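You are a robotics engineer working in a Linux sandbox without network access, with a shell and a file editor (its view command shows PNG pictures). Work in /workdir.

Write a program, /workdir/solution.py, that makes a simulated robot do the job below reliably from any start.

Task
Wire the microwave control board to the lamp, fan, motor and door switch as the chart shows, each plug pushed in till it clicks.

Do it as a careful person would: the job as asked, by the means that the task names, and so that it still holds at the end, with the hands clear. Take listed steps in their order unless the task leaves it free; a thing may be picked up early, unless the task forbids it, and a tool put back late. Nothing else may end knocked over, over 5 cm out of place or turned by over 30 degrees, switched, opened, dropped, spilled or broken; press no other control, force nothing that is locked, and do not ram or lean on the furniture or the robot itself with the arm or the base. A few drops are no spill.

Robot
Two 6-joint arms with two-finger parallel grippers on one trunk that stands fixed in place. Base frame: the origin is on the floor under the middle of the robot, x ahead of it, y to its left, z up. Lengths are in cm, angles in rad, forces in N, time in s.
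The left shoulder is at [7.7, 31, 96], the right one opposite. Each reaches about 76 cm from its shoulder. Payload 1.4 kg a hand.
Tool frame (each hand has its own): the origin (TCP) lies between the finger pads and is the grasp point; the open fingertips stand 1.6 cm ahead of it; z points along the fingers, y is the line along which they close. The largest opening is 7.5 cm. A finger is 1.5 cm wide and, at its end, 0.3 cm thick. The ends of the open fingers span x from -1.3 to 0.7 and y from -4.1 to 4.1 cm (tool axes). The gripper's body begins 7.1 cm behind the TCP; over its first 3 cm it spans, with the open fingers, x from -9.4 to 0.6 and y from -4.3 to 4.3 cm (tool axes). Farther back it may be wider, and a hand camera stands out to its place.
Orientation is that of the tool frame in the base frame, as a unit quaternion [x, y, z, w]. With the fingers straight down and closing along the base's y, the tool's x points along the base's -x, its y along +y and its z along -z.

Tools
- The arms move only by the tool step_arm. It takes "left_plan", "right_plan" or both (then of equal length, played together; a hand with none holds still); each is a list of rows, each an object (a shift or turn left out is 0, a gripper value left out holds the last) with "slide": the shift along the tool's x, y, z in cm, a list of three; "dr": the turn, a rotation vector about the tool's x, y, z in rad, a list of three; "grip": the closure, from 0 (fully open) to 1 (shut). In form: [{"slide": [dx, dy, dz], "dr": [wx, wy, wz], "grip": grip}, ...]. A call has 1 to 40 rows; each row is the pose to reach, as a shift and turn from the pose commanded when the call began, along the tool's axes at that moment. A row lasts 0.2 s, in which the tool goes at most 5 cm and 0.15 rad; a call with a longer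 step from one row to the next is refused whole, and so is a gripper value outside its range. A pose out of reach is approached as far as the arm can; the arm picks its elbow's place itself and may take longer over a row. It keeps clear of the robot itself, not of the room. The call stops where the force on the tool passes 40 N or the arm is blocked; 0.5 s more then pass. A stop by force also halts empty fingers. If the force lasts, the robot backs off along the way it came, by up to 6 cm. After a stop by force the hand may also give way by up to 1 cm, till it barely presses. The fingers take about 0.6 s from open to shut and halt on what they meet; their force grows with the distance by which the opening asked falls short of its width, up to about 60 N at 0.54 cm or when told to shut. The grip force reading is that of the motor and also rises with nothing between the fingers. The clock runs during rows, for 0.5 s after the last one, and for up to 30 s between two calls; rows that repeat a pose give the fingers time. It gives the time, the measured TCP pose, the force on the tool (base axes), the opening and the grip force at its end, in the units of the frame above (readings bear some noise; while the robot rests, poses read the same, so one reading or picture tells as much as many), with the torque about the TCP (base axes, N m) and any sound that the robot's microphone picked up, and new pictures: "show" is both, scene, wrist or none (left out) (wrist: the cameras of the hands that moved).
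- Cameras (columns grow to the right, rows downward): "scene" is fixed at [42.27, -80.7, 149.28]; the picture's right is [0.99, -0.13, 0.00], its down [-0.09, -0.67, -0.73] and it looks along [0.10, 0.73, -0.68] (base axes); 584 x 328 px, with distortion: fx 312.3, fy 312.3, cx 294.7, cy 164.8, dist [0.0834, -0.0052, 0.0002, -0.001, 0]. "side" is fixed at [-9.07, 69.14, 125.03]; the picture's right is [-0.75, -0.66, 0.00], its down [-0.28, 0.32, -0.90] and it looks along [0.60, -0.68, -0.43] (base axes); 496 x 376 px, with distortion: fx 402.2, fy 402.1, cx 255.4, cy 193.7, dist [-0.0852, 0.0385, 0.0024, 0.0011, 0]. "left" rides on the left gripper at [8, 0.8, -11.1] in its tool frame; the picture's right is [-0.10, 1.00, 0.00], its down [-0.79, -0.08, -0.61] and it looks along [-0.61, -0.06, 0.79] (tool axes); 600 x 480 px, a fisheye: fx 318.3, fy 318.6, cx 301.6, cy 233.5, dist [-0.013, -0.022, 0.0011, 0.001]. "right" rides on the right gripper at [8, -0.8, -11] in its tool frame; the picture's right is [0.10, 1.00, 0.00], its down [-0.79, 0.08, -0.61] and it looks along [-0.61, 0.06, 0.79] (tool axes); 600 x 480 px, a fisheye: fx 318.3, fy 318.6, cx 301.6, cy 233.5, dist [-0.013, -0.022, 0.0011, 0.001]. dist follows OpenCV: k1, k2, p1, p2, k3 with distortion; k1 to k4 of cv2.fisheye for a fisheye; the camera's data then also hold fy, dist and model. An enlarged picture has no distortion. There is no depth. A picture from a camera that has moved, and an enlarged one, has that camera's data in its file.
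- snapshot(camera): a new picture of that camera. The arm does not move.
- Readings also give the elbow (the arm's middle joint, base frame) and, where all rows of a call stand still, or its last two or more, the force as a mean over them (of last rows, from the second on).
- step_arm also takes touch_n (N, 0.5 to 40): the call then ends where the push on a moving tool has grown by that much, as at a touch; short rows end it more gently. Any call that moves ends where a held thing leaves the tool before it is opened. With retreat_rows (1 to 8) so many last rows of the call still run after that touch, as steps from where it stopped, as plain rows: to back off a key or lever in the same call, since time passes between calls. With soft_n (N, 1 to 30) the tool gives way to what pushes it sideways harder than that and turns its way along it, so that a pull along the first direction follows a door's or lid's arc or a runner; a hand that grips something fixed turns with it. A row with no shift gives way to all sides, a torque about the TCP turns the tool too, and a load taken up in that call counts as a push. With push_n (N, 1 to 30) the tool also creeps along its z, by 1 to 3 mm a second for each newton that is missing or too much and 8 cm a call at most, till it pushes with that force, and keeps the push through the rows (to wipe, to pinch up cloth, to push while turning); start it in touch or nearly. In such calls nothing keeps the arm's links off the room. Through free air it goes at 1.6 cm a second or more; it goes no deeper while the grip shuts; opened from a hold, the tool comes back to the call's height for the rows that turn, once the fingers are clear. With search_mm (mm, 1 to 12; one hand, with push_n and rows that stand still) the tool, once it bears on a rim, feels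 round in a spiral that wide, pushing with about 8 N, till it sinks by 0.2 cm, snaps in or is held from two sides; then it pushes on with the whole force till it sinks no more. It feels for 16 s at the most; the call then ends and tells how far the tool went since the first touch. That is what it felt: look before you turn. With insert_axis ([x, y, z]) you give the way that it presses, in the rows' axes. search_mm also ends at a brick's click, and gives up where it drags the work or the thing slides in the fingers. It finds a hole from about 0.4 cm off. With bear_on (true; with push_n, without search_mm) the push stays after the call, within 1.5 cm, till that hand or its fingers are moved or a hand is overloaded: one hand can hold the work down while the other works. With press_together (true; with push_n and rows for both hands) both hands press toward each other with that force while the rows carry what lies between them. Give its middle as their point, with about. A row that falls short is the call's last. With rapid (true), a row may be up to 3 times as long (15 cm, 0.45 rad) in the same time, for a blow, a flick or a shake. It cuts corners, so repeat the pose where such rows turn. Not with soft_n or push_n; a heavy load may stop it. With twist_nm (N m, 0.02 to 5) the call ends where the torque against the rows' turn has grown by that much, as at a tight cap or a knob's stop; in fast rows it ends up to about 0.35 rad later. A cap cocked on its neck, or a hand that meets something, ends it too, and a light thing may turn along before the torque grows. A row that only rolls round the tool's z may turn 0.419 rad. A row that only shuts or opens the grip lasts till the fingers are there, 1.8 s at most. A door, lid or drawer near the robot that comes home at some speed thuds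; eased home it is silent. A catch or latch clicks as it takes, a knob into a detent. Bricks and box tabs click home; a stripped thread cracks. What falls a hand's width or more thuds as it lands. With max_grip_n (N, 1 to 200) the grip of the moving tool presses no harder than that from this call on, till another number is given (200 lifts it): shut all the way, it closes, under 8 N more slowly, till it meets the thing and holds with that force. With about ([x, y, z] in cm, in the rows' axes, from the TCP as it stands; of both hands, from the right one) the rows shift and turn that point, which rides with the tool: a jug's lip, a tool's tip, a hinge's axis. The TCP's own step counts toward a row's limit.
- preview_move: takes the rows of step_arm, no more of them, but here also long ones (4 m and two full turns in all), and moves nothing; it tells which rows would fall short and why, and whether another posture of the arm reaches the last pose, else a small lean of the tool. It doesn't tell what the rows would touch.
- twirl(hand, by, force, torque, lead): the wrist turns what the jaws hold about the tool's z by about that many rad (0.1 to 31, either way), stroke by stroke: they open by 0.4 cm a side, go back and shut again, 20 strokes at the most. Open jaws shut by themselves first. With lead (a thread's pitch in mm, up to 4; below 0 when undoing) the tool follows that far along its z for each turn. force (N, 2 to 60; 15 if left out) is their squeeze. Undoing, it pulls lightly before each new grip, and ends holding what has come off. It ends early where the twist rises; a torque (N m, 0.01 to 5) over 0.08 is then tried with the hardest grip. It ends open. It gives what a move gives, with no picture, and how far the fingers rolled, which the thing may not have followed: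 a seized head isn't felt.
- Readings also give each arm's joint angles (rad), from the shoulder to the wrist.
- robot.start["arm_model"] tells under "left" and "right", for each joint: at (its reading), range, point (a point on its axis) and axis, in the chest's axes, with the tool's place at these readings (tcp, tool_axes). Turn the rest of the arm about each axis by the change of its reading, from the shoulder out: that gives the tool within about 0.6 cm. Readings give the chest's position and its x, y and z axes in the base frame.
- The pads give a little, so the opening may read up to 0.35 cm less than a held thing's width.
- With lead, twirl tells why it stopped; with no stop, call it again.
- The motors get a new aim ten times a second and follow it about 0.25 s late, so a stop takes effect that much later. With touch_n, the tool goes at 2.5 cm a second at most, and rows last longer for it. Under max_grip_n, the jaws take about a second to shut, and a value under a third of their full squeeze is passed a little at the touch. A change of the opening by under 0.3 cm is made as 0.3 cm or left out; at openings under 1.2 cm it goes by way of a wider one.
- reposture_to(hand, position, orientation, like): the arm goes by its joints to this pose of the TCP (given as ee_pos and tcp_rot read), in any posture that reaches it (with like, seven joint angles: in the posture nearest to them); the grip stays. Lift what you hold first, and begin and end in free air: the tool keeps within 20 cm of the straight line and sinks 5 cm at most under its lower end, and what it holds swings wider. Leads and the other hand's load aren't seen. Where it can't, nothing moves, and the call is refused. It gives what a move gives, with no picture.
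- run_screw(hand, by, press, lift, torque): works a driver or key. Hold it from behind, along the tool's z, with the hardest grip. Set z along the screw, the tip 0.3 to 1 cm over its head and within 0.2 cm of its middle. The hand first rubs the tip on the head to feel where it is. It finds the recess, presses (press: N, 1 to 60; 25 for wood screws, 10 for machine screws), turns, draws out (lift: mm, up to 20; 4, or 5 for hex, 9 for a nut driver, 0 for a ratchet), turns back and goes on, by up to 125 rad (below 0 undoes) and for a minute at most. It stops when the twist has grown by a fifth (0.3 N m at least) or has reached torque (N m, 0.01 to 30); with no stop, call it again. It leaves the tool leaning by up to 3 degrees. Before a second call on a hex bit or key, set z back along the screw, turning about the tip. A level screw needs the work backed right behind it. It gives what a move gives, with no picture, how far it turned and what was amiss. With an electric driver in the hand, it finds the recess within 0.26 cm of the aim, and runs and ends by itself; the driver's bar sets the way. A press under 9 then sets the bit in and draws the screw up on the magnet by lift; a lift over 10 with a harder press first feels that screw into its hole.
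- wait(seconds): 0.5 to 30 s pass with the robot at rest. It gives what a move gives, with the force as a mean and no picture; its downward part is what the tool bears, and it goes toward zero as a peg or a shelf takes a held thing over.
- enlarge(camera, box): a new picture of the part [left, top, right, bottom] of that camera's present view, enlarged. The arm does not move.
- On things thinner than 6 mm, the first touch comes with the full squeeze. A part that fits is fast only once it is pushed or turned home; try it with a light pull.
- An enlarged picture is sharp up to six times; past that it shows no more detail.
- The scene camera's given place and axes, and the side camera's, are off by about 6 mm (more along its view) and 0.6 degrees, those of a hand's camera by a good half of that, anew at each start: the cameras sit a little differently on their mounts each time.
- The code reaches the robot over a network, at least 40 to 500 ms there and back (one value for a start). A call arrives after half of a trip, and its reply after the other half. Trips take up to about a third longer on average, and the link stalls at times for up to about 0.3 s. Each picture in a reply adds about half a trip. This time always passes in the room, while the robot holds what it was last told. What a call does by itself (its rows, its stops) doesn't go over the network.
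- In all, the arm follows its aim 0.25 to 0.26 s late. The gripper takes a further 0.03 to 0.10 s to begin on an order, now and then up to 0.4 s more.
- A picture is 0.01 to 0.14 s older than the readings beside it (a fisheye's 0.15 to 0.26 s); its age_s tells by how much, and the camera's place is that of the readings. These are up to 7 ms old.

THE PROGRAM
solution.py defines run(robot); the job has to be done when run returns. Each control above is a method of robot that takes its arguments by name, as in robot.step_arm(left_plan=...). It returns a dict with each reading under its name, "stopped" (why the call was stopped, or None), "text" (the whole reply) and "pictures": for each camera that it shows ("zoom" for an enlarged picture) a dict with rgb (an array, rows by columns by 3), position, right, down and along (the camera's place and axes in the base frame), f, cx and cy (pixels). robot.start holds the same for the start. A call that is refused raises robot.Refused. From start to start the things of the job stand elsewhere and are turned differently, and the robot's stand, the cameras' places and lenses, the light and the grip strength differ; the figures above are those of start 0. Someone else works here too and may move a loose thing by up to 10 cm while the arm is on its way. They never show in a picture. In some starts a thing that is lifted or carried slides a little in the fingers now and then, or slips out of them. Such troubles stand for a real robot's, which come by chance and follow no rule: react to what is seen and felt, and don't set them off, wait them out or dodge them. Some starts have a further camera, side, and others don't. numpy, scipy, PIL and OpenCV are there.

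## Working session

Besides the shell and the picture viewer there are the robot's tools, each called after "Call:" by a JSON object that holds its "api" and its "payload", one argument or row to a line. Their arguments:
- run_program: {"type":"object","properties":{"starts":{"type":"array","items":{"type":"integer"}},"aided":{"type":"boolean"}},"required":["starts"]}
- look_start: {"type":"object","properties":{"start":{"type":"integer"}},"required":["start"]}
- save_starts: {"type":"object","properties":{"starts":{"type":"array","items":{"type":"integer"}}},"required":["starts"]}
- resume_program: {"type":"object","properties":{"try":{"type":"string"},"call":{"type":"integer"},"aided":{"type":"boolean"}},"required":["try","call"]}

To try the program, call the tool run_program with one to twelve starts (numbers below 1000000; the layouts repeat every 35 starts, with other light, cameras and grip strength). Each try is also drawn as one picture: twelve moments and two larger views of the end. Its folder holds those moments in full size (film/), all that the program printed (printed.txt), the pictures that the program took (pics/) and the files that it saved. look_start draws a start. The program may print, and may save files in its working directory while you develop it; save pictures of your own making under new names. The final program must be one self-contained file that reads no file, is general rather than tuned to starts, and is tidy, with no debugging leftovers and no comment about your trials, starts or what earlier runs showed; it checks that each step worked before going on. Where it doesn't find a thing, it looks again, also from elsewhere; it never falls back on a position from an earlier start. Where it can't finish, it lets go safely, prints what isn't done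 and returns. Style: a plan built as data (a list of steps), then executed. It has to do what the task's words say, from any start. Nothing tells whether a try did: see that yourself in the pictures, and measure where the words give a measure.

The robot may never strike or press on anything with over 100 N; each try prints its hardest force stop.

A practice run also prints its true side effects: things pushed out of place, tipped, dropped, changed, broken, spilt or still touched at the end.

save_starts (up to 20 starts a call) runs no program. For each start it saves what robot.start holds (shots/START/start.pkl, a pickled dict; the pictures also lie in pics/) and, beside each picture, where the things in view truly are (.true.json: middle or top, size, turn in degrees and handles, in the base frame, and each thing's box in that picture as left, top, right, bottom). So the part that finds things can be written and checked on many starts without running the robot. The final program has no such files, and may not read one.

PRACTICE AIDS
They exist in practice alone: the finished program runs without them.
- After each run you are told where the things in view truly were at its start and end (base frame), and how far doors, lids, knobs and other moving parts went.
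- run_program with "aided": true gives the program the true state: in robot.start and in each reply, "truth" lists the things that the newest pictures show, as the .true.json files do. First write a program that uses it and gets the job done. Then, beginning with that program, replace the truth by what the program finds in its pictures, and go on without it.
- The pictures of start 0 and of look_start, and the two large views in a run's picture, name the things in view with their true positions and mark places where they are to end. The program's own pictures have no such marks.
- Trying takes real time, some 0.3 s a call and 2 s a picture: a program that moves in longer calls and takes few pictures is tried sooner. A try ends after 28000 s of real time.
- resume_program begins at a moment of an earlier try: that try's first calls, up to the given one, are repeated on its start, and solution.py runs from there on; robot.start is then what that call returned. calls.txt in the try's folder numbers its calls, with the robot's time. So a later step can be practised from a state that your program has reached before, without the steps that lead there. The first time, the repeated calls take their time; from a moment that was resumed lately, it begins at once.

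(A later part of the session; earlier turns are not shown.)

```bash
cd /workdir && sed -n 420,700p src/c_job.py
```

```text
                self.attempt(self.hoist, home, 10)
                here = self.overlook(side)
        finally:
            corner = home @ shift(FACE, self.hand.sign * END)
            for colour in here:
                self.found[colour] = (side, self.remoteness(colour, corner) + 50 * self.lies_in(colour, home))
            log('  found', self.found, pinned) #D
            if pinned:
                self.turn_rig(side, heading(home))

    def bring(self, colour, socket, side):
        """Draw a harness near that lies on the rig, out of the way or far from its first socket."""
        self.colour = colour
        for farthest in (40, 45, 50):
            if colour not in self.overlook(side):
                return
            far = self.remoteness(colour, self.mouth(socket)) > farthest
            log('  remote', colour, round(self.remoteness(colour, self.mouth(socket)), 1), self.lies_in(colour, self.rig), self.handy(colour)) #D
            if self.draped(colour):
                self.attempt(self.unhook)
            elif far or self.lies_in(colour, self.rig) or not self.handy(colour):
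                self.attempt(self.hoist, self.rig, 4)
            else:
                return

    def turn_rig(self, side, yaw):
        """Swing that end of the rig till it is seen to have that heading."""
        self.use(self.hands[side])
        for _ in range(4):
            self.attempt(self.swing, yaw)
            self.seek_rig()
            if abs(heading(self.rig) - yaw) < 0.06:
                return
        raise Trouble("the rig can't be swung")

    # -------- choosing

    def suits(self, hand, tool, own=None):
        """Whether the hand reaches this pose and there keeps off the rig and the plugs, but for those by its own."""
        balls = hand_balls(hand.sign)
        centres, radii = apply(tool, balls[:, :3]), balls[:, 3]
        plugs = [spot for spots in self.spots.values() for spot in spots if own is None or norm(spot - own[:3, 3]) > 4]
        room = cdist(np.r_[self.tails(), np.reshape(plugs, (-1, 3))], centres) - radii
        return (room > 0.7).all() and (off_rig(self.rig, centres) > radii + 0.4).all() and hand.reaches(tool)

    def servers(self, socket):
        """The hands and pitches with which a plug can be put into that socket, the best first."""
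        hands = sorted(self.hands.values(), key=lambda hand: -hand.sign * self.mouth(socket)[1, 3])
        servers = [(hand, pitch) for pitch in PITCHES for hand in hands
                   if hand.reaches(self.mouth(socket) @ shift(1) @ hold(pitch))]
        if not servers:
            raise Trouble("the socket is out of reach")
        return servers

    def ways_on(self, plugs, socket):
        """The ways to go on, as (cost, step, plug, hand, grip): plug it in, move it first (by its upper half, where
        the fingers would catch more), draw it by its lead or lay the whole harness afresh."""
        ways, servers = [] if self.anchors() else [(2.3, "hoist", plugs[0], None, None)], self.servers(socket)
        for plug in plugs:
            far, (crowded, covered) = apart(plug, self.mouth(socket)) / 200, self.crowding(plug)
            if crowded or covered: log('  crowded', flat(plug), covered) #D
            ways.append((2.4 + far, "drag", plug, None, None))
            for hand, grip in product(self.hands.values(), GRIPS):
                if self.suits(hand, seat(plug) @ hold(*grip), plug):
                    cost = 0.44 + 0.07 * GRIPS.index(grip) + far + 1.5 * covered - hand.sign * plug[1, 3] / 1000
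                    ways.append((cost + 1 + 0.2 * crowded, "lift" if crowded else "move", plug, hand, grip))
                    if not on_side(plug) and not grip[1] and (hand, grip[0]) in servers:
                        ways.append((cost + 0.8 * crowded, "insert", plug, hand, grip))
        return ways

    def pinch_for(self, stretches, wanted, plan):
        """Choose where to pinch the lead, about that far along it from a plug, clear of other leads and in the
        camera's view, so that the plan finds a way from there. Gives the stretch, the tool's pose in its frame and
        that way."""
        options = [(abs(along - wanted) + 8 * abs(yaw) + 3 * back + 8 * pitch - 4 * min(room, 2.2) + 30 * (room < 1.3)
                    - 0.2 * abs(stretch[1, 3]) - min(gap(stretch[:3, 3], self.tails()), 8),
                    back, stretch, turn(z=yaw + np.pi * back) @ pinch(pitch), along)
                   for stretch, along, room in stretches if 3 < along < 26 and room > 0.8
                   for yaw in np.arange(-0.9, 1, 0.3) for back in (0, 1) for pitch in (0.15, 0.3, *PITCHES)]
        refused = []
        for _, back, stretch, grasp, along in sorted(options, key=lambda option: option[0]):
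            hand = self.hands["left" if stretch[1, 3] > 0 else "right"]
            camera = inv(shift(z=1.2) @ stretch @ grasp @ hand.mount)
            sight = apply(camera @ stretch, block(both(1), both(1.5), both(0)))
            if (refused.count(back) < 3 and not RIG.covers(camera @ self.rig, sight).any()
                    and self.suits(hand, shift(z=0.4) @ stretch @ grasp)):
                self.use(hand)
                try:
                    return stretch, grasp, plan(stretch, grasp, along)
                except Trouble:
                    refused.append(back)
        raise Trouble("there is no free place to draw it to" if refused else "the lead is out of reach")

    def free_place(self, socket, tail, landings):
        """A clear place on the bench for the plug, with room for that much lead behind it, from which it can be put
        into the socket; and the tool's poses there, by one of the landings (lists of poses against the place).
        The lead tends to tip a plug over that has crossed its other end, and again where it did so before."""
        others, servers, anchors = self.other_leads(), self.servers(socket), self.anchors()
        plug, options = self.taken[-1], []
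        for x, y, yaw in product(np.arange(36, 62, 2.0), np.arange(-50, 51, 2.0), (0, -0.35, 0.35, -0.8, 0.8, -1.3, 1.3)):
            place = level(x, y, LYING, heading(self.rig) + yaw)
            line = apply(place, np.outer(np.linspace(2, -tail, 6), (1, 0, 0)))
            room = off_rig(self.rig, line).min()
            if line[-1, 0] > 33 and room > 3.5 and all(apart(place, anchor) < 25 for anchor in anchors):
                again = sum(max(0, 6 - apart(place, old) - 6 * abs(heading(place) - heading(old))) for old in self.laid)
                cost = (1.3 * apart(place, plug) + apart(place, self.mouth(socket)) + 12 * abs(yaw)
                        + 60 / (0.5 + min(gap(line[:4], others), 7)) + 2 * max(0, 7 - room) + 3 * again)
                for anchor in anchors:
                    first, *tipped = ((inv(anchor) @ place)[1, 3] * (inv(anchor) @ T)[1, 3] > 0
                                      for T in (self.taken[0], *filter(on_side, self.taken)))
                    cost += 2 * max(0, 15 - apart(place, anchor)) + 20 * (sum(tipped) - 1.5 * first)
                options += [(cost + 25 * i, place, [place @ tool for tool in landing]) for i, landing in enumerate(landings)]
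        for _, place, tools in sorted(options, key=lambda option: option[0]):
            if (all(apart(tool, anchor) < LEAD - tail - 7 for tool in tools for anchor in anchors)
                    and all(self.suits(self.hand, tool, plug) for tool in tools[::-1])
                    and any(self.suits(hand, place @ shift(1.5) @ hold(pitch), plug) for hand, pitch in servers[:3])):
                self.laid.append(place)
                return place, tools
        raise Trouble("there is no free place for the plug")

    def clear_way(self, stretch, grasp, lift, rig):
        """Poses that take a harness by a pinched stretch up to that height, out past the rig's end and down at a clear
        place, straight or from behind. Its plugs trail after it. They are to keep off the other leads and the rig at
        that pose, but to end near the rig and to point forward."""
        hand, others, plugs, span = self.hand, self.other_leads(), self.ends(self.colour).mean(axis=0)[:2], LEAD / 2 - 1.3
        trail = plugs - stretch[:2, 3]
        top = np.r_[plugs - unit(trail) * min(norm(trail), leash(span, lift)), TABLE + lift]
        out = top + rig[:3, 1] * hand.sign * max(0, END + 5 - apply(inv(rig), top)[1] * hand.sign)
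        options = []
        for x, y, bow in product(np.arange(34, 63, 2.0), np.arange(20, 59, 2.0) * hand.sign, (0, 8, 14)):
            run = (bow, 0) if bow else (out[:2] - (x, y)) * min(1, lift / norm(out[:2] - (x, y)))
            stops = np.array([top, out, (x + run[0], y + run[1], TABLE + lift), (x, y, TABLE + 0.8)])
            track = trailed(plugs, np.concatenate(np.linspace(stops[:-1], stops[1:], 6, axis=1)), span)
            ahead, reach = track[-1] - stops[-1], (stops[-1] - hand.points[0]) * (1, 1, 0)
            swing = (np.arctan2(ahead[1], ahead[0]) - np.arctan2(trail[1], trail[0]) + np.pi) % (2 * np.pi) - np.pi
            line = np.linspace(stops[-1], track[-1] + 2 * unit(ahead), 12)
            gaps = cdist(line, others).min(axis=1, initial=9)
            passing = min(gap(track[norm(track - track[0], axis=1) > 3], others), off_rig(self.rig, track).min())
            outside = (apply(inv(rig), line)[:, 1] * hand.sign).min()
            needs = ((gaps.min(), 7, 6), (gaps.mean(), 9, 12), (passing, 4.5, 10), (off_rig(rig, line).min(), 7, 10),
                     (outside, END + 8, 3), (norm(ahead), span, 5), (46, norm(reach), 1.5))
            cost = (0.6 * norm(track[-1] - rig[:3, 3]) + 8 * np.arctan2(ahead[1], ahead[0]) ** 2 + 0.3 * bow
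                    + sum(weight * max(0, least - has) for has, least, weight in needs))
            across = unit(np.cross(reach, (0, 0, 1)))
            options += [(cost + 12 * (1 - follow) * abs(swing) + 20 * lean, stops, follow * swing, lean * across)
                        for follow, lean in product((1, 0.5, 0), (0, 0.25, 0.5))]
        for _, stops, swing, tilt in sorted(options, key=lambda option: option[0]):
            way = [pose(rot(lean * tilt), stop) @ turn(z=heading(stretch) + share * swing)
                   for stop, share, lean in zip(stops, (0, 0.2, 0.8, 1), (0, 0.5, 1, norm(stops[-1] - hand.points[0]) > 50))]
            if all(self.suits(hand, T @ grasp) for T in way[:1:-1]):
                log('  clear', flat(way[-2]), flat(way[-1]), round(_), round(norm(tilt), 2)) #D
                return way
        raise Trouble("there is no free place for the harness")

    # -------- moving plugs

    def survey(self, side):
        """Look for the harness's loose plugs from one place after another, first where one was last put down, but
        after a setback from elsewhere. If none is found, end where most of its lead shows."""
        tour, seen = [(name, lookout) for name in (side, other_side(side)) for lookout in LOOKOUTS], []
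        if self.laid:
            x, y, _ = self.laid[-1][:3, 3]
            tour.insert(0, (self.hand.side, (min(x - 6, 46), max(y * self.hand.sign, 2), 93, 0, 0.15)))
        tour = tour[self.setbacks % 5:] + tour[:self.setbacks % 5]
        for name, lookout in tour:
            self.use(self.hands[name])
            self.go(*lookout)
            self.see_bench()
            plugs = self.see_plugs()
            if plugs:
                return plugs
            seen.append(len(self.leads[self.colour]))
        name, lookout = tour[np.argmax(seen)]
        self.use(self.hands[name])
        self.go(*lookout)
        self.see_bench()
        return []

    def pick(self, plug, grip, shallow=False):
        """Come down on a plug by sight and close the fingers on it; if shallow, on its upper half only."""
        hand, frame, grasp = self.hand, seat(plug), shift(z=0.35 * shallow) @ hold(*grip)
        self.pitch = grip[0] #D
        hand.move(frame @ shift(z=9) @ grasp, width=GAPE - 0.7 * (shallow or abs(frame[2, 1]) > 0.3), free=True)
        for up, sway in ((4, 0.1), (1.2, 0.05), (0, 0.04), (0, 0.04), (0, 0.04)):
            hand.settle(frame @ shift(z=up) @ grasp, 0.3 if up else 0.12)
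            view = hand.zoom(around(plug, 0.2 + 0.4 * up))
            T, merit = self.see_plug(view, plug, sway, (1, 1, 1, 0.05, 0.05, 0.1))
            for spot in thick_spots(view, hand.camera, self.colour, plug[2, 3]) if merit < 0.6 else ():
                if norm(spot - plug[:3, 3]) < 3.5:
                    yaws = heading(plug) + np.array([-0.2, 0, 0.2])
                    found = find_plug(view, hand.camera, self.colour, spot, hand.hidden, yaws)
                    T, merit = max((T, merit), found, key=lambda item: item[1])
            if merit < 0.7: dbg(view, [(PLUGS[self.colour], T)], 'plug', hand.hidden) #D
            if merit < 0.45:
                raise Trouble("the plug isn't where it was")
            hand.learn(T, plug[2, 3], 0)
            plug = hand.camera @ T
            swing = norm(rotvec(frame[:3, :3].T @ seat(plug)[:3, :3]))
            frame = seat(plug) if swing < 0.6 else upright(plug) @ inv(upright(frame)) @ frame
            miss = grasp @ inv(hand.pose) @ frame
            log('  down', up, flat(plug), tilt(plug), 'miss', show(miss), round(merit, 2), hand.nudges) #D
            if not up and (np.abs(miss[:3, 3]) < (0.25, 0.4, 0.17)).all():
                break
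        if norm(miss[:3, 3]) > 0.8:
            raise Trouble("the hand doesn't get down to the plug")
        hand.grip(0)
        self.skin = 0
        slope = np.arcsin(frame[:3, 2] @ plug[:3, 0])
        dip = rotvec(miss[:3, :3])[1] - slope * (abs(slope) > 0.1)
        self.held = inv(grasp) @ shift(miss[0, 3], 0, miss[2, 3]) @ turn(y=dip)
        log('  gripped', hand.width) #D
        if not 1.0 < hand.width < 1.65:
            raise Trouble("the fingers didn't close on the plug")

    def way_round(self, start, end):
        """Poses on the bench that lead from the start closely round the rig's corners to the end."""
        ends = apply(inv(self.rig), [start[:3, 3], end[:3, 3]])[:, :2]
        out = 26.5 * np.sign(max(ends[:, 1], key=abs))
        front, back = (FACE - 4, out), (9, out)

        def cost(corners):
            points = np.array([ends[0], *corners, ends[1]])
            x, y = np.linspace(points[:-1], points[1:], 30).T
            inside = np.min([x - front[0], back[0] - x, abs(out) - np.abs(y)], axis=0).clip(0)
            return norm(np.diff(points, axis=0), axis=1) @ (1 + 20 * inside.mean(axis=1))

        corners = [self.rig @ shift(*corner) for corner in min([(), (front,), (back,), (back, front)], key=cost)]
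        return [level(*T[:2, 3], LYING, heading(T)) for T in (start, *corners, end)]

    def carry(self, goal):
        """Take the held plug round the rig to over a pose. It goes low, which keeps the harness flat, unless there
        are plugs to pass. With its other end in, it goes high, so that the lead sweeps nothing along."""
        hand = self.hand
        start, *way = self.way_round(hand.pose @ self.held, goal)
        ends = sorted(apply(inv(self.rig), [start[:3, 3], goal[:3, 3]])[:, 1])
        second = bool(self.anchors())
        height = HIGH if second or any(ends[0] - 5 < SOCKETS[k] < ends[1] + 5 for k in self.filled) else LOW
        rising = blend(start, way[0], 0.3 if second or len(way) == 1 else 0.6)
        stops = [(start, LOW), *((T, height + 4 * second) for T in (rising, *way)), (goal, max(height, goal[2, 3] + 0.8))]
        hand.move(*(shift(z=z - T[2, 3]) @ T @ inv(self.held) for T, z in stops))

    def let_go(self):
        hand = self.hand
        self.checked.clear()
        hand.relax()
        hand.grip(min(max(2.6, hand.width + 1.2), OPEN))
        self.held = None
        hand.move(hand.pose @ shift(z=-2), shift(z=4) @ hand.pose @ shift(z=-2), stride=1.5)

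    def lay(self, socket):
        """Put the held plug down at a better place, going forward so that its lead comes to lie behind it. One that
        lay on its side is swung down in an arc, to either side by turns, which rolls it over with its lead."""
        hand, stages = self.hand, [[shift(-5, 0, 5), shift(-2, 0, 2), shift(z=0.1)]]
        if hand.width < FLAT:
            sense = (-1) ** len(self.laid)
            stages = [rollover(sense), rollover(-sense)]
        _, (first, *way, down) = self.free_place(socket, 3, [[T @ inv(self.held) for T in stage] for stage in stages])
        log('  lay', flat(_), tilt(down @ self.held)[0]) #D
        self.carry(first @ self.held)
        hand.move(*way, down, stride=2.0)
        hand.settle(down, 0.25)
        self.let_go()
        self.setbacks = 0

    def pinch_lead(self, stretch, grasp):
        """Come down on a stretch of the lead by sight and close the fingers on it. Gives where it was."""
        hand = self.hand
        hand.move(shift(z=9) @ stretch @ grasp, width=2.4, free=True)
        for up in (3.5, 1.2):
            hand.settle(shift(z=up) @ stretch @ grasp, 0.25)
            seen = [T for T in thin_stretches(self.places_of(hand.zoom(around(stretch, 1)), self.colour, stretch[2, 3]))
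                    if apart(T, stretch) < 2.5 and abs(T[:3, 0] @ stretch[:3, 0]) > 0.7]
            if not seen:
                raise Trouble("the lead isn't where it was")
            nearest = min(seen, key=lambda T: apart(T, stretch))
            stretch = level(*(nearest @ shift((inv(nearest) @ stretch)[0, 3]))[:3, 3], heading(stretch))
            log('  lead', up, flat(stretch)) #D
        for up in (0.1, -0.35, -0.75, -1.1):
            hand.move(shift(z=up) @ stretch @ grasp, stride=0.7)
            if hand.force[2] > 6:
                break
```

```bash
cd /workdir && sed -n 700,945p src/c_job.py; cat dbg.py; cat exp.py; cat lg.sh
```

```text
                break
        hand.grip(0)
        log('  pinched', up, hand.width, show(inv(stretch @ grasp) @ hand.pose)[:3], hand.force); hand.look() #D
        if hand.width > 0.6:
            raise Trouble("the fingers caught more than the lead")
        return stretch

    def drag(self, socket):
        """Pinch the lead near a plug that can't be picked up, and draw the plug to a better place."""
        def plan(_, grasp, along):
            return self.free_place(socket, along, [[shift(-along) @ grasp]])[0] @ shift(-along)

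        stretch, grasp, goal = self.pinch_for(self.stretches_from([self.taken[-1][:3, 3]]), 6, plan)
        log('  drag', self.hand.side, flat(stretch), show(grasp @ inv(pinch(0)))[3:], 'to', flat(goal)) #D
        stretch = self.pinch_lead(stretch, grasp)
        way = [shift(z=2.2) @ T for T in self.way_round(stretch, goal @ shift(4))] + [goal @ shift(z=0.4)]
        self.hand.move(*(T @ grasp for T in way), stride=1.5)
        log('  dragged', self.hand.width, show(inv(way[-1] @ grasp) @ self.hand.pose)[:3], self.hand.force); self.hand.look() #D
        self.let_go()

    def hoist(self, rig, lift):
        """Pinch the lead far from its plugs, lift it that high and lay it down clear of the rig at that pose."""
        stretch, grasp, way = self.pinch_for(self.stretches_from(self.ends(self.colour)), LEAD / 2,
                                             lambda stretch, grasp, _: self.clear_way(stretch, grasp, lift, rig))
        log('  hoist', self.colour, flat(stretch), show(grasp @ inv(pinch(0)))[3:], lift) #D
        stretch = self.pinch_lead(stretch, grasp)
        self.hand.move(*(T @ grasp for T in (shift(z=lift / 2.5) @ stretch, *way)), stride=1.5)
        log('  landed', self.hand.width, show(inv(way[-1] @ grasp) @ self.hand.pose)[:3], self.hand.force) #D
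        self.let_go()

    def unhook(self):
        """Take a harness that lies over the rig's end by its outer plug, high up and then out to the side."""
        hand, plugs = self.hand, sorted(self.see_plugs(), key=lambda plug: -self.hand.sign * plug[1, 3])
        choices = [(plug, grip) for plug in plugs for grip in GRIPS if self.suits(hand, seat(plug) @ hold(*grip), plug)]
        if not choices:
            raise Trouble("the plugs are out of reach")
        plug, grip = choices[0]
        self.pick(plug, grip)
        log('  unhook', flat(plug), grip) #D
        x, y, _ = (self.rig @ shift(0, hand.sign * END))[:3, 3]
        out = hand.sign * min(abs(y) + 32, 58)
        way = [shift(z=4) @ plug, level(x, y, TABLE + 24), level(50, out, TABLE + 20), level(46, out, TABLE + 6),
               level(52, out, LYING + 0.2)]
        hand.move(*(T @ inv(self.held) for T in way), stride=2.0)
        self.let_go()

    def swing(self, yaw):
        """Lift the rig's near end by its last socket, and swing it about the far end to that heading."""
        hand = self.hand
        handle, foot = shift(FACE + 2.05, hand.sign * SOCKETS[0], 2.8), shift(3, -hand.sign * END)

        def turned(share, lift=0.0):
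            """The rig's pose after that share of the way, with its near end lifted by that angle."""
            return self.rig @ foot @ turn(z=share * (yaw - heading(self.rig))) @ turn(x=hand.sign * lift) @ inv(foot)

        pitch = next((p for p in PITCHES if all(hand.reaches(turned(k) @ handle @ hold(p)) for k in (0, 1))), PITCHES[0])
        hand.move(shift(z=9) @ self.rig @ handle @ hold(pitch), width=4.5, free=True)
        for up in (3.5, 0):
            if not self.see_rig():
                raise Trouble("the rig is out of sight")
            hand.settle(shift(z=up) @ self.rig @ handle @ hold(pitch), 0.25)
        hand.grip(0)
        log('  swing', np.degrees([heading(self.rig), yaw]), pitch, hand.width, hand.force) #D
        if not 2.0 < hand.width < 2.6:
            raise Trouble("the fingers didn't close on the socket")
        grasp = inv(self.rig) @ hand.pose
        try:
            hand.haul([turned(share, 0.045) @ grasp for share in np.linspace(0, 1, 5)] + [turned(1) @ grasp])
        finally:
            self.rig = min((turned(share) for share in np.linspace(0, 1, 21)), key=lambda T: apart(T @ grasp, hand.pose))
            hand.relax()
            self.let_go()

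    # -------- plugging in

    def press_home(self, socket):
        """Push the plug in by short, ever firmer pulses, keeping it square, till it clicks. Bearing down keeps the
        rig from sliding. Tells whether the nose stands in the hole."""
        hand, clicks, lean = self.hand, self.hand.clicks, np.zeros(3)
        for forward in PULSES:
            depth, aside, up, *slant = self.nose(socket)
            lean = np.clip(lean - 0.5 * np.array(slant), -0.06, 0.06)
            square = self.mouth(socket) @ shift(TIP + depth) @ turn(*lean) @ shift(-TIP)
            force = forward * self.rig[:3, :3] @ (1, -aside, -0.35 - abs(SOCKETS[socket]) / 70 - up)
            pulse = [0.6 * force, force, force, 0.6 * force, 6 * self.rig[:3, 0]]
            hand.push(hand.nearest(square @ inv(self.held), hand.q), pulse)
            log('  pulse', forward, np.degrees(lean).round(1), heard(hand.reply), show(twist(self.nose(socket)))) #D
            if hand.clicks > clicks:
                self.clicked.add(socket)
                return True
            if abs(self.nose(socket)[2]) > 1.2:
                self.see_nose(socket)
                return False
            depth, aside, up = self.see_nose(socket, 2)[:3]
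            if not -0.2 < depth < HOME + 0.35 or abs(aside) > 0.25 or abs(up) > 0.4:
                return False
        return True

    def insert(self, socket, pitch):
        """Bring the held plug to the socket, set it on till it is seen to stand in the hole, and push it home."""
        hand, offset = self.hand, np.zeros(2)
        hand.move(shift(z=2) @ hand.pose)
        self.see_held(hand.zoom(around(hand.pose @ self.held)))
        log('  held', show(hold(pitch) @ self.held), hand.width, self.merit) #D
        self.carry(self.mouth(socket) @ shift(-4.5))
        for short in (1.3, 0.5):
            self.see_nose(socket)
            slid = untwist(hold(pitch) @ self.held)
            if slid[0] < -0.45 or norm(slid[:3]) > 0.8 or abs(slid[4]) > 0.25:
                raise Trouble("the plug has slid in the fingers")
            hand.settle(self.mouth(socket) @ shift(-short) @ inv(self.held), 0.2 * short, self.rig[:3, 0])
        self.see_nose(socket)
        self.tried.add(socket)
        for _ in range(8):
            axis = self.rig[:3, 0]
            hand.settle(self.mouth(socket) @ shift(-0.2, *offset) @ inv(self.held), 0.07, axis)
            log(' peck', offset, hand.nudges, self.nose(socket)[:3]) #D
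            if norm(self.nose(socket)[1:3] - offset) > 0.6:
                raise Trouble("the plug can't be brought before the hole")
            hand.push(hand.q, [force * axis for force in (1, 1, 2, 2, 4, 4)])
            miss = self.see_nose(socket, 0)[1:3] - (0, 0.04)
            if norm(miss) < 0.27 and self.press_home(socket):
                return self.let_go()
            hand.push(hand.q, [2 * axis, 0 * axis])
            retreat = [self.mouth(socket) @ shift(-0.7, *at) @ inv(self.held) for at in (self.nose(socket)[1:3], offset)]
            hand.move(*retreat, stride=0.5)
            offset = np.clip(offset - 0.5 * miss, -0.3, 0.3)
        raise Trouble("the plug doesn't find the hole")

    def push_again(self, socket, depth):
        """Take a fresh hold of a plug that stands half in, and push it home."""
        hand, pitch = self.servers(socket)[0]
        if hand is not self.hand:
            self.use(hand)
            depth = self.inspect(socket) or depth
        self.pick(self.mouth(socket) @ shift(depth), (pitch, False))
        try:
            self.see_nose(socket)
            self.press_home(socket)
        finally:
            self.let_go()

    def inspect(self, socket):
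        """Look how deep a plug of the harness stands in the socket, if need be from several sides."""
        x, y, _ = self.mouth(socket)[:3, 3]
        if not self.hand.reaches(facing(x - 6, y, 86, 0, 0.3)):
            self.use(self.servers(socket)[0][0])
        self.filled[socket], depth = self.colour, np.nan
        for back, aside, z in ((6, 0, 86), (3, 4, 88), (8, -4, 85), (0, 0, 90)):
            self.go(x - back, y * self.hand.sign + aside, z, 0, 0.3)
            if self.see_rig():
                depth = self.see_socket(socket)
                if depth is None:
                    del self.filled[socket]
                    self.clicked.discard(socket)
                if depth is None or not np.isnan(depth):
                    return depth
        if socket not in self.clicked:
            raise Trouble("the socket can't be seen well")
        return HOME

    def stray_end(self):
        """Where the lead is last seen on its way to a plug that isn't on the open bench."""
        lead = self.leads[self.colour]
        anchors = [anchor[:3, 3] for anchor in self.anchors()]
        traces = [trace(lead, [start]) for start in anchors or lead[np.argsort(lead[:, 0])][::12]]
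        along = max(traces, key=lambda along: (along < LEAD).sum(), default=np.zeros(0))
        if (along < LEAD).sum() < 10:
            raise Trouble("the harness is not in sight")
        return level(*lead[np.where(along < LEAD, along, 0).argmax()])

    def fetch(self, socket, side, failed):
        """Find the harness's loose plugs and take the best way on, shunning those that failed on them before."""
        def cost(way):
            alike = [old for old in failed if old[1] == way[1] and apart(old[2], way[2]) < 1.5]
            return way[0] + sum(0.45 + 0.2 * (old[3:] == way[3:]) for old in alike)

        plugs = self.survey(side)
        way = min(self.ways_on(plugs, socket), key=cost) if plugs else (0, "drag", self.stray_end(), None, None)
        _, step, plug, hand, grip = way
        log(' take', step, hand and hand.side, flat(plug), tilt(plug), grip) #D
        failed.append(way)
        self.taken.append(plug)
        if hand is None:
            return self.drag(socket) if step == "drag" else self.hoist(self.rig, 4)
        self.use(hand)
        self.pick(plug, grip, step == "lift")
        if step == "insert" and hand.width > FLAT:
            return self.insert(socket, grip[0])
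        self.lay(socket)

    def put_back(self, socket):
        """Draw a plug that is still held in the air back from the rig and lay it on the bench."""
        hand = self.hand
        if self.held is not None and socket is not None and hand.width > 0.9 and (hand.pose @ self.held)[2, 3] > LYING + 1:
            hand.move(hand.pose @ self.held @ shift(-4) @ inv(self.held), stride=1.5)
            self.lay(socket)

    def drop_off(self):
        """Lower what the hand still holds to the bench, open the fingers and raise them."""
        hand = self.hand
        if hand.width < 1.75 and hand.pose[2, 3] > TABLE + 4 and off_rig(self.rig, hand.pose[:3, 3:].T) > 3:
            hand.move(shift(z=TABLE + 2.5 - hand.pose[2, 3]) @ hand.pose, stride=1.5)
        if hand.pose[2, 3] < 84 or hand.width < 2:
            self.let_go()

    def attempt(self, step, *arguments, socket=None):
        """Run a step and give its result. If it fails, say so and leave the hand empty and free."""
        try:
            result, self.setbacks = step(*arguments), 0
            return result
        except self.faults as fault:
            self.setbacks += 1
            if not isinstance(fault, Trouble): log(traceback.format_exc()) #D
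            print(f"setback ({step.__name__}): {fault}")
        for remedy in (lambda: self.put_back(socket), self.drop_off):
            try:
                remedy()
            except self.faults as fault:
                print("while letting go:", fault)
        self.held = None

    def advance(self, socket, side, failed):
        """Do the next thing that the socket needs. Tells whether its plug was seen to be home."""
        depth = self.inspect(socket) if socket in self.tried else None
        if depth is None:
            self.tried.discard(socket)
            self.fetch(socket, side, failed)
        elif depth < HOME - (0.3 if socket in self.clicked else 0.1):
            self.push_again(socket, depth)
        else:
            return True
        return False

    def connect(self, colour, socket, side):
        """See to it that a plug of that colour is home in that socket."""
        self.colour, self.taken, self.laid, self.setbacks, failed = colour, [], [], 0, []
        if socket not in self.checked:
            self.done.discard(socket)
            if not any(self.attempt(self.advance, socket, side, failed, socket=socket) for _ in range(12)):
                raise Trouble(f"the {colour} plug doesn't get home")
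            self.done.add(socket)
            self.checked.add(socket)


# ================= debug harness
import pickle, time, os, builtins, traceback
np.set_printoptions(suppress=True, precision=2, linewidth=200, legacy='1.25')
LOG = open('log.txt', 'w'); CALLS = [0]; ROBOT = [None]
def log(*a): LOG.write(f'{CALLS[0]:4d} ' + ' '.join(map(str, a)) + '\n'); LOG.flush()
TROUBLES = [0, 8]; MAXCALLS = [950]
class Abort(Exception): pass
def print(*a):
    if str(a[0]).startswith(("done", "not done")): return builtins.print(*a)
    log('!!', *a); TROUBLES[0] += 1
    if TROUBLES[0] > TROUBLES[1]: raise Abort
def show(T): return np.r_[T[:3, 3], np.degrees(rotvec(T[:3, :3])).round(1)]
def flat(T): return np.r_[T[:2, 3], np.degrees(heading(T)).round(1)]
def tilt(T): return np.degrees([(np.arctan2(T[2, 1], T[2, 2]) + np.pi / 2) % np.pi - np.pi / 2, -np.arcsin(T[2, 0])]).round()
def heard(r): return ' '.join(l for l in r['text'].splitlines() if l.startswith('heard'))
def dbg(view, items, tag, hidden=None):
    im = view.rgb[:, :, ::-1].copy()
    for k, (model, T) in enumerate(items):
        for u in view.project(apply(T, model.outline(T, hidden if k == 0 else None, view)[0])):
            cv2.circle(im, tuple(np.round(u).astype(int)), 1, (255, 0, 255) if k == 0 else (255, 255, 0), -1)
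    cv2.imwrite(f'd{CALLS[0]:03d}_{tag}.jpg', im)
def truth(job, socket):
    t = ROBOT[0].last.get('truth')
    if not t: return ''
    t = t['things'] if isinstance(t, dict) else t
    rig = [e for e in t if 'rig' in e['name']]
    if not rig: return ''
    R = level(*rig[0]['centre'][:2], 74, np.radians(rig[0]['yaw'] + 90))
    pl = [apply(inv(R), e['centre']) - [FACE - TIP, SOCKETS[socket], HOLE] for e in t if e['name'] == job.colour + ' harness plug']
    return f"TRUE {min(pl, key=norm) if pl else ''}"
class Spy:
    time = 0
    def __init__(s, robot): s.robot, s.start, s.Refused, s.last = robot, robot.start, robot.Refused, robot.start
    def __getattr__(s, name):
        def call(**kw):
            if CALLS[0] > MAXCALLS[0] or os.path.exists('/workdir/STOP'): raise Abort
            s.last = r = getattr(s.robot, name)(**kw); CALLS[0] += 1; s.time = r.get('time_s', s.time)
            if r.get('stopped') or (heard(r) and 'snap' not in heard(r)): log('** ', name, r.get('stopped'), heard(r))
            if name in ('snapshot', 'enlarge') and JOB[0] is not None:
                j = JOB[0]; h = j.hand
                SHOTS[CALLS[0]] = dict(side=h.side, camera=h.camera, mount=h.mount.copy(), width=h.width, rig=j.rig, held=j.held, filled=dict(j.filled), colour=j.colour, grey=getattr(h, 'view', None) and h.view.grey)
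            return r
        return call
JOB = [None]; SHOTS = {}
def save(job, tag):
    robot = job.hands['left'].robot
    state = {k: v for k, v in job.__dict__.items() if k not in ('hands', 'hand', 'robot', 'faults')}
    hands = {s: {k: v for k, v in h.__dict__.items() if k not in ('robot', 'reply', 'view')} for s, h in job.hands.items()}
    pickle.dump((state, hands, job.hand and job.hand.side), open(f'state_{CALLS[0]:03d}_{tag}.pkl', 'wb'))
def restore(robot, path):
    state, hands, side = pickle.load(open(path, 'rb'))
    job = Wiring.__new__(Wiring); job.__dict__.update(state); job.hands = {}
    for s, d in hands.items():
        h = job.hands[s] = Hand.__new__(Hand); h.__dict__.update(d); h.robot = robot
    job.hand = job.hands.get(side); job.robot = robot; job.faults = (Trouble, robot.Refused, ValueError, IndexError); JOB[0] = job
    for h in job.hands.values(): h.look()
    return job
_connect, _init = Wiring.connect, Wiring.__init__
def connect(self, *a, **k):
    log('==== connect', a or k, round(ROBOT[0].time), 'cpu', round(time.process_time()), time.strftime('%H:%M:%S')); save(self, 'connect')
    try: return _connect(self, *a, **k)
    finally: pickle.dump(SHOTS, open('shots.pkl', 'wb'))
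def init(self, robot): _init(self, robot); JOB[0] = self
Wiring.connect, Wiring.__init__ = connect, init
_run = run
def run(robot):
    ROBOT[0] = Spy(robot)
    try: (globals().get('experiment') or _run)(ROBOT[0])
    except Abort: builtins.print('aborted')
    except Exception: log(traceback.format_exc()); raise
    finally:
        pickle.dump(SHOTS, open('shots.pkl', 'wb'))
        log('END', JOB[0] and JOB[0].filled, round(ROBOT[0].time), 'cpu', round(time.process_time()), time.strftime('%H:%M:%S'))
        builtins.print('in', JOB[0] and len(JOB[0].filled), 'calls', CALLS[0], 'troubles', TROUBLES[0])
import json
def experiment(robot):
    V = json.load(open('/workdir/variant.json'))
    job = restore(robot, V['state']); job.colour = V['colour']; job.taken, job.laid = [], []; socket = V['socket']
    MAXCALLS[0] = 400
    def state(tag):
        plugs = job.survey(V['side']); A = job.anchors()[0]
        builtins.print(tag, [(flat(inv(A) @ p).round().tolist(), tilt(p).tolist()) for p in plugs])
        return plugs
    plugs = state('before')
    for x, y, yaw, sense, shallow in V['lays']:
        if not plugs: break
        plug = plugs[0]; job.taken.append(plug)
        ways = [w for w in job.ways_on(plugs, socket) if w[1] in ('move', 'lift')]
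        place = job.anchors()[0] @ shift(x, y) @ turn(z=np.radians(yaw)); place[2, 3] = LYING
        ways = [w for w in ways if w[3].reaches(place @ hold(*w[4]))] or ways
        _, step, plug, hand, grip = min(ways, key=lambda w: w[0])
        job.use(hand); job.pick(plug, grip, bool(shallow))
        stage = rollover(sense) if sense else [shift(-5, 0, 5), shift(-2, 0, 2), shift(z=0.1)]
        if sense and shallow: stage[-1] = shift(z=-0.45) @ stage[-1]
        first, *way, down = [place @ T @ inv(job.held) for T in stage]
        job.carry(first @ job.held); hand.move(*way, down, stride=2.0); hand.settle(down, 0.25)
        job.laid.append(place); hand.look()
        if sense and shallow:
            hand.relax(); hand.grip(2.2); job.held = None; hand.look()
            away = shift(*(-2.5 * unit(hand.pose[:3, 2] * (1, 1, 0)))) @ hand.pose
            hand.move(away, shift(z=4) @ away, stride=1.0); hand.look()
        else: job.let_go()
        plugs = state(f'after {x, y, yaw, sense, shallow}')
#!/bin/bash
# lg.sh RUN : short log (one line per connect with events)
for d in /workdir/runs/$1*; do echo "## $(basename $d): pecks $(grep -c ' peck' $d/log.txt) pulses $(grep -c ' pulse' $d/log.txt) snaps $(grep ' pulse.*snap' $d/log.txt | awk '{printf $3" "}')"
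grep '====\|!!\|\*\*\| take \| hoist \| drag \| swing \| clear \|END\|no rig\|Error\|  lay\|empty' $d/log.txt | sed -E "s/'colour': //;s/'socket': //;s/, 'side'.*//;s/connect \{//;s/ +/ /g;s/\[ /[/g;s/ \]/]/g;s/\. / /g;s/\.\]/]/g;s/'//g; s/(take [a-zN]+ [a-zA-Z]+) \[([-0-9]+)[.0-9]* ([-0-9]+)[.0-9]* ([-0-9]+)[.0-9]*\] \[([-0-9]+)[.0-9]* ([-0-9]+)[.0-9]*\]/\1(\2,\3,\4;\5,\6)/;s/take //;s/ plug:/:/;s/END.*\} /END /" | cut -c1-110 | awk '/====/{if(l!~/====[^|]*$/ && l!~/====[^|]*\| *[0-9]+ insert[^|]*$/)print l; l=$0; next}{l=l" |"$0}END{print l}' | sed 's/==== //'; done
```

```bash
cd /workdir && cat src/b_hand.py
```

```text
# ---------------------------------------------------------------- the arms

JOINTS = [0, 1, 3, 4, 5, 6]                                    # the six joints among the seven readings
SLACK = np.array([5.5, 20, 11, 12, 9, 8]) / 1000               # how far friction lets each joint trail its aim
STIFFNESS = np.array([80, 75, 75, 15, 12.5, 15]) * 100.0       # N cm per rad
WEIGHTS = np.array([1, 1, 1, 20, 20, 20.0])                    # how a miss in turn counts against one in place
DOWN = turn(y=np.pi)                                           # fingers down, closing along y
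OPEN = 7.5


class Trouble(Exception):
    """A step did not work out."""


def facing(x, y, z, yaw=0.0, pitch=0.0):
    """A tool pose with the fingers down, tilted forward by pitch and turned by yaw."""
    return level(x, y, z, yaw) @ turn(y=-pitch) @ DOWN


class Arm:
    """One arm, led by its joints so that their friction and give can be allowed for."""

    def __init__(self, robot, side):
        self.robot, self.side, self.sign = robot, side, 1 if side == "left" else -1
        model, chest = robot.start["arm_model"][side], np.array([0, 0, robot.start["chest position"][2]])
        self.zero, self.limits = np.array(model["at"])[JOINTS], np.array(model["range"])[JOINTS]
        self.points, self.axes = np.array(model["point"])[JOINTS] + chest, unit(np.array(model["axis"])[JOINTS])
        self.tool = pose(Rotation.from_matrix(np.array(model["tool_axes"]).T).as_matrix(), model["tcp"] + chest)
        self.tilt, self.rise = np.zeros(3), 0.0                # how the hand truly lies against its readings
        self.aim, self.clicks = self.zero.copy(), 0
        self.read(robot.start)

    def read(self, reply):
        self.reply = reply
        self.clicks += bool(re.search(r"heard:.*(snap|click)", reply["text"]))
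        self.width = reply[self.side + "_width"]
        self.force = np.array(reply.get(self.side + "_mean force", reply[self.side + "_contact_force"]))
        q = np.array(reply[self.side + "_joint angles"])[JOINTS]
        T, J = self.forward(q)
        self.reading = pose(T[:3, :3], reply[self.side + "_ee_pos"])
        self.q = q + self.joint_step(J, self.reading, T, 3.0)
        return reply

    def forward(self, q):
        """The tool's pose at these joint angles, and its Jacobian."""
        R, t, axes, points = np.eye(3), np.zeros(3), [], []
        for axis, point, Ri in zip(self.axes, self.points, rot(self.axes * (q - self.zero)[:, None])):
            axes.append(R @ axis)
            points.append(R @ point + t)
            R, t = R @ Ri, t + R @ (point - Ri @ point)
        T = pose(R, t) @ self.tool
        return T, np.vstack([np.cross(axes, T[:3, 3] - points).T, np.transpose(axes)])

    @staticmethod
    def joint_step(J, goal, T, damping):
        miss, J = np.r_[goal[:3, 3] - T[:3, 3], rotvec(goal[:3, :3] @ T[:3, :3].T)] * WEIGHTS, J * WEIGHTS[:, None]
        return np.linalg.solve(J.T @ J + damping * np.eye(6), J.T @ miss)

    def corrected(self, T, way=1):
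        """The true pose for a reading (way 1), or the reading for a true pose (way -1)."""
        azimuth = np.arctan2(T[1, 3] - self.points[0, 1], T[0, 3] - self.points[0, 0])
        return pose(rot(rot([0, 0, azimuth]) @ self.tilt * way) @ T[:3, :3], T[:3, 3] + [0, 0, self.rise * way])

    @property
    def pose(self):
        return self.corrected(self.reading)

    def solve(self, T, q=None, margin=0.03, bend=0.55):
        """The joint angles that come nearest to a tool pose, that far inside the joints' ranges and with the elbow
        that much bent, and by how much they miss it."""
        goal = self.corrected(T, -1)
        if q is None:
            azimuth = np.arctan2(T[1, 3] - self.points[0, 1], T[0, 3] - self.points[0, 0])
            roll = (azimuth - np.arctan2(-T[0, 1], T[1, 1]) + np.pi) % (2 * np.pi) - np.pi
            q = np.array([azimuth, 0.7, 1.3, 0.8, np.pi / 2, roll])
        low, high = self.limits[:, 0] + margin, self.limits[:, 1] - margin
        low[2] = bend
        for _ in range(20):
            q = np.clip(q, low, high)
            now, J = self.forward(q)
            step = self.joint_step(J, goal, now, 0.2)
            step = self.joint_step(J * ~((q <= low) & (step < 0) | (q >= high) & (step > 0)), goal, now, 0.2)
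            if np.abs(step).max() < 1e-5:
                break
            q = q + step * min(1.0, 0.4 / np.abs(step).max())
        return np.clip(q, low, high), norm(untwist(inv(now) @ goal) * WEIGHTS)

    def reaches(self, T):
        """Whether the arm takes that pose with ease."""
        return norm(T[:3, 3] - self.points[0]) < 76 and self.solve(T, margin=0.1, bend=0.85)[1] < 0.05

    def nearest(self, T, q):
        """The joint angles for a pose, or for one close to it where it is just out of reach."""
        q, miss = self.solve(T, q)
        if miss > 8:
            raise Trouble(f"the {self.side} arm can't reach there")
        return q

    def play(self, aims, width=None):
        """Send joint aims as rows, cut to the rows' limits, with the fingers going to that opening. Gives why the
        arm was stopped, if it was."""
        rows, grip = [], {} if width is None else dict(grip=1 - width / OPEN)
        for aim in aims:
            last = rows[-1] if rows else self.aim
            step = untwist(inv(self.forward(last)[0]) @ self.forward(aim)[0])
            count = int(max(norm(step[:3]) / 4.5, norm(step[3:]) / 0.135)) + 1
            rows += [last + (aim - last) * (i + 1) / count for i in range(count)]
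        for first in range(0, len(rows), 40):
            origin, part = inv(self.forward(self.aim)[0]), rows[first:first + 40]
            steps = [untwist(origin @ self.forward(aim)[0]).tolist() for aim in part]
            plan = [dict(slide=s[:3], dr=s[3:], **grip) for s in steps]
            stopped = self.read(self.robot.step_arm(**{self.side + "_plan": plan}))["stopped"]
            self.aim = part[-1]
            if stopped:
                self.anchor()
                return stopped
        return None

    def anchor(self):
        """Aim the motors afresh at where the arm is. Rows count from their aim, which a stop or a detour changes."""
        self.aim, T = self.q.copy(), self.forward(self.q)[0]
        self.read(self.robot.reposture_to(hand=self.side, position=T[:3, 3].tolist(), like=np.insert(self.q, 2, 0).tolist(),
                                          orientation=Rotation.from_matrix(T[:3, :3]).as_quat().tolist()))

    def route(self, goals, stride=3.0):
        """The joint angles along straight ways through the goals."""
        way, last = [self.q], self.pose
        for goal in goals:
            step = untwist(inv(last) @ goal)
            count = int(max(norm(step[:3]) / stride, norm(step[3:]) / (0.04 * stride))) + 1
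            for i in range(count):
                way.append(self.nearest(blend(last, goal, (i + 1) / count), way[-1]))
            last = goal
        return way

    def follow(self, way, width=None):
        """Go along joint angles, with each aim ahead by its joint's slack, easing into the last one."""
        way = [*way[:-1], *(way[-1] + (way[-2] - way[-1]) * share for share in (0.4, 0.1, 0))]
        aims, lead, last = [], self.aim - self.q, way[0]
        for q in way[1:]:
            moving = np.abs(q - last) > 0.0012
            lead, last = np.where(moving, SLACK * np.sign(q - last), lead), np.where(moving, q, last)
            aims.append(q + lead)
        return self.play(aims + aims[-1:] * 2, width)

    def move(self, *goals, stride=3.0, width=None, free=False):
        """Go straight through the goals. A move through free air also shows whether the aims are still known."""
        way = self.route(goals, stride)
        stopped = self.follow(way, width)
        if stopped:
            raise Trouble(f"the {self.side} arm {stopped}")
        if free and (np.abs(self.q - way[-1]) > 0.012 + SLACK).any():
            log('  resync', (1000 * (self.q - way[-1])).round()) #D
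            self.anchor()

    def settle(self, goal, within=0.07, loose=(0, 0, 0), tries=5):
        """Go to a pose and nudge the joints until the readings agree with it, less so along the loose direction.
        Shoulder and elbow move in jerks, so the last bit is left to the other joints."""
        self.move(goal, stride=1.5)
        weigh = np.diag([1, 1, 1, 2.0, 2.0, 2.0])
        weigh[:3, :3] -= 0.7 * np.outer(loose, loose)
        for _ in range(tries):
            now, J = self.pose, weigh @ self.forward(self.q)[1]
            miss = weigh @ np.r_[goal[:3, 3] - now[:3, 3], rotvec(goal[:3, :3] @ now[:3, :3].T)]
            if norm(miss) < within:
                break
            for used in ([0, 3, 4, 5], [0, 1, 3, 4, 5], [0, 1, 2, 3, 4, 5]):
                step = np.zeros(6)
                step[used] = np.linalg.solve(J[:, used].T @ J[:, used] + 0.05 * np.eye(len(used)), J[:, used].T @ miss)
                if norm(miss - J @ step) < 0.8 * within:
                    break
            way, lead = np.sign(step), self.aim - self.q
            lead = way * np.maximum(0.7 * SLACK + np.abs(step), way * lead + np.minimum(np.abs(step), 0.004))
            self.play([np.where(np.abs(step) * norm(J, axis=0) > 0.25 * within, self.q + lead, self.aim)])
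        self.nudges = _ #D

    def push(self, q, forces):
        """Aim so far off the joint angles q that the soft joints press with each of these forces in turn."""
        leads = np.array(forces) @ self.forward(q)[1][:3] / STIFFNESS
        self.play(q + leads + 0.8 * np.clip(1.5 * leads, -SLACK, SLACK))

    def haul(self, goals):
        """Take a heavy load through the goals, aiming as far beyond each as the soft joints fall short of it, and let
        it down at the last."""
        lead = np.zeros(3)
        for goal in goals[:-1]:
            for _ in range(5):
                if self.play(np.linspace(self.aim, self.nearest(shift(*lead) @ goal, self.aim), 5)[1:]):
                    raise Trouble("the load doesn't follow")
                miss = goal[:3, 3] - self.pose[:3, 3]
                log('  haul', lead, show(inv(goal) @ self.pose)[3:], miss, self.force, self.width) #D
                lead = np.clip(lead + 0.9 * miss, -5, 5)
                if norm(miss) < 0.8:
                    break
        self.play(np.linspace(self.aim, self.nearest(goals[-1], self.aim), 9)[1:])

    def relax(self):
        """Ease off whatever force the arm exerts."""
        self.play(np.linspace(self.aim, self.q, 4)[1:])

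    def grip(self, width):
        self.play([self.aim] * 3, width)


class Hand(Arm):
    """An arm with its camera."""

    def __init__(self, robot, side):
        super().__init__(robot, side)
        self.view = View(robot.start["pictures"][side])
        self.mount = inv(self.reading) @ self.view.given

    @property
    def camera(self):
        return self.pose @ self.mount

    @property
    def hidden(self):
        return behind_gripper(self.mount, self.width)

    def look(self):
        self.view = View(self.robot.snapshot(camera=self.side)["pictures"][self.side])
        return self.view

    def zoom(self, points, least=100):
        """An enlarged picture that holds these points (base frame)."""
        uv = self.view.project(apply(inv(self.camera), points))
        half = min(max(least, *np.ptp(uv, axis=0)) / 2, 200)
        middle = np.clip((uv.min(axis=0) + uv.max(axis=0)) / 2, half, self.view.size - half)
        box = np.r_[middle - half, middle + half].round().astype(int).tolist()
        return View(self.robot.enlarge(camera=self.side, box=box)["pictures"]["zoom"], self.view.grey)

    def learn(self, T, height, tilt=1.0):
        """Correct the readings by a thing at T in the camera that is known to lie level at that height."""
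        azimuth = np.arctan2(self.reading[1, 3] - self.points[0, 1], self.reading[0, 3] - self.points[0, 0])
        self.tilt = self.tilt + tilt * rot([0, 0, -azimuth]) @ np.cross((self.camera @ T)[:3, 2], [0, 0, 1])
        self.rise += height - (self.camera @ T)[2, 3]
        return upright(self.camera @ T)

    def calibrate(self):
        """Find where the camera truly sits on the hand from the two open fingertips, seen against the bench."""
        tips = np.array([[0.62, side * (self.width / 2 + 0.13), 1.6] for side in (-1, 1)])
        view = self.zoom(apply(self.pose, np.r_[tips + [0, -0.8, 0], tips + [0, 0.8, 0]]))
        rays = []
        for u, v in view.project(apply(inv(self.mount), tips)).astype(int):
            top, left = max(v - 55, 0), max(u - 45, 0)
            patch = view.tone[top:v + 55, left:u + 45]
            low, high = np.percentile(patch[..., 0], (3, 60))
            dark = (patch[..., 0] < (low + high) / 2) & (norm(patch[..., 1:], axis=2) < 0.25)
            _, labels, stats, _ = cv2.connectedComponentsWithStats(dark.astype(np.uint8))
            if high - low < 0.15 or len(stats) < 2:
                return False
            rows, columns = np.nonzero(labels == 1 + stats[1:, cv2.CC_STAT_AREA].argmax())
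            rays.append(view.ray([left + columns[rows <= rows.min() + 4].mean(), top + rows.min()]))
        rays = np.array(rays) @ self.mount[:3, :3].T
        across = [np.eye(3) - np.outer(ray, ray) for ray in rays]
        eye = np.linalg.solve(sum(across), sum(A @ tip for A, tip in zip(across, tips)))
        log(self.side, 'mount', self.mount[:3, 3], eye) #D
        if norm(eye - self.mount[:3, 3]) > 1.3:
            return False
        self.mount[:3, 3] = eye
        return True
```

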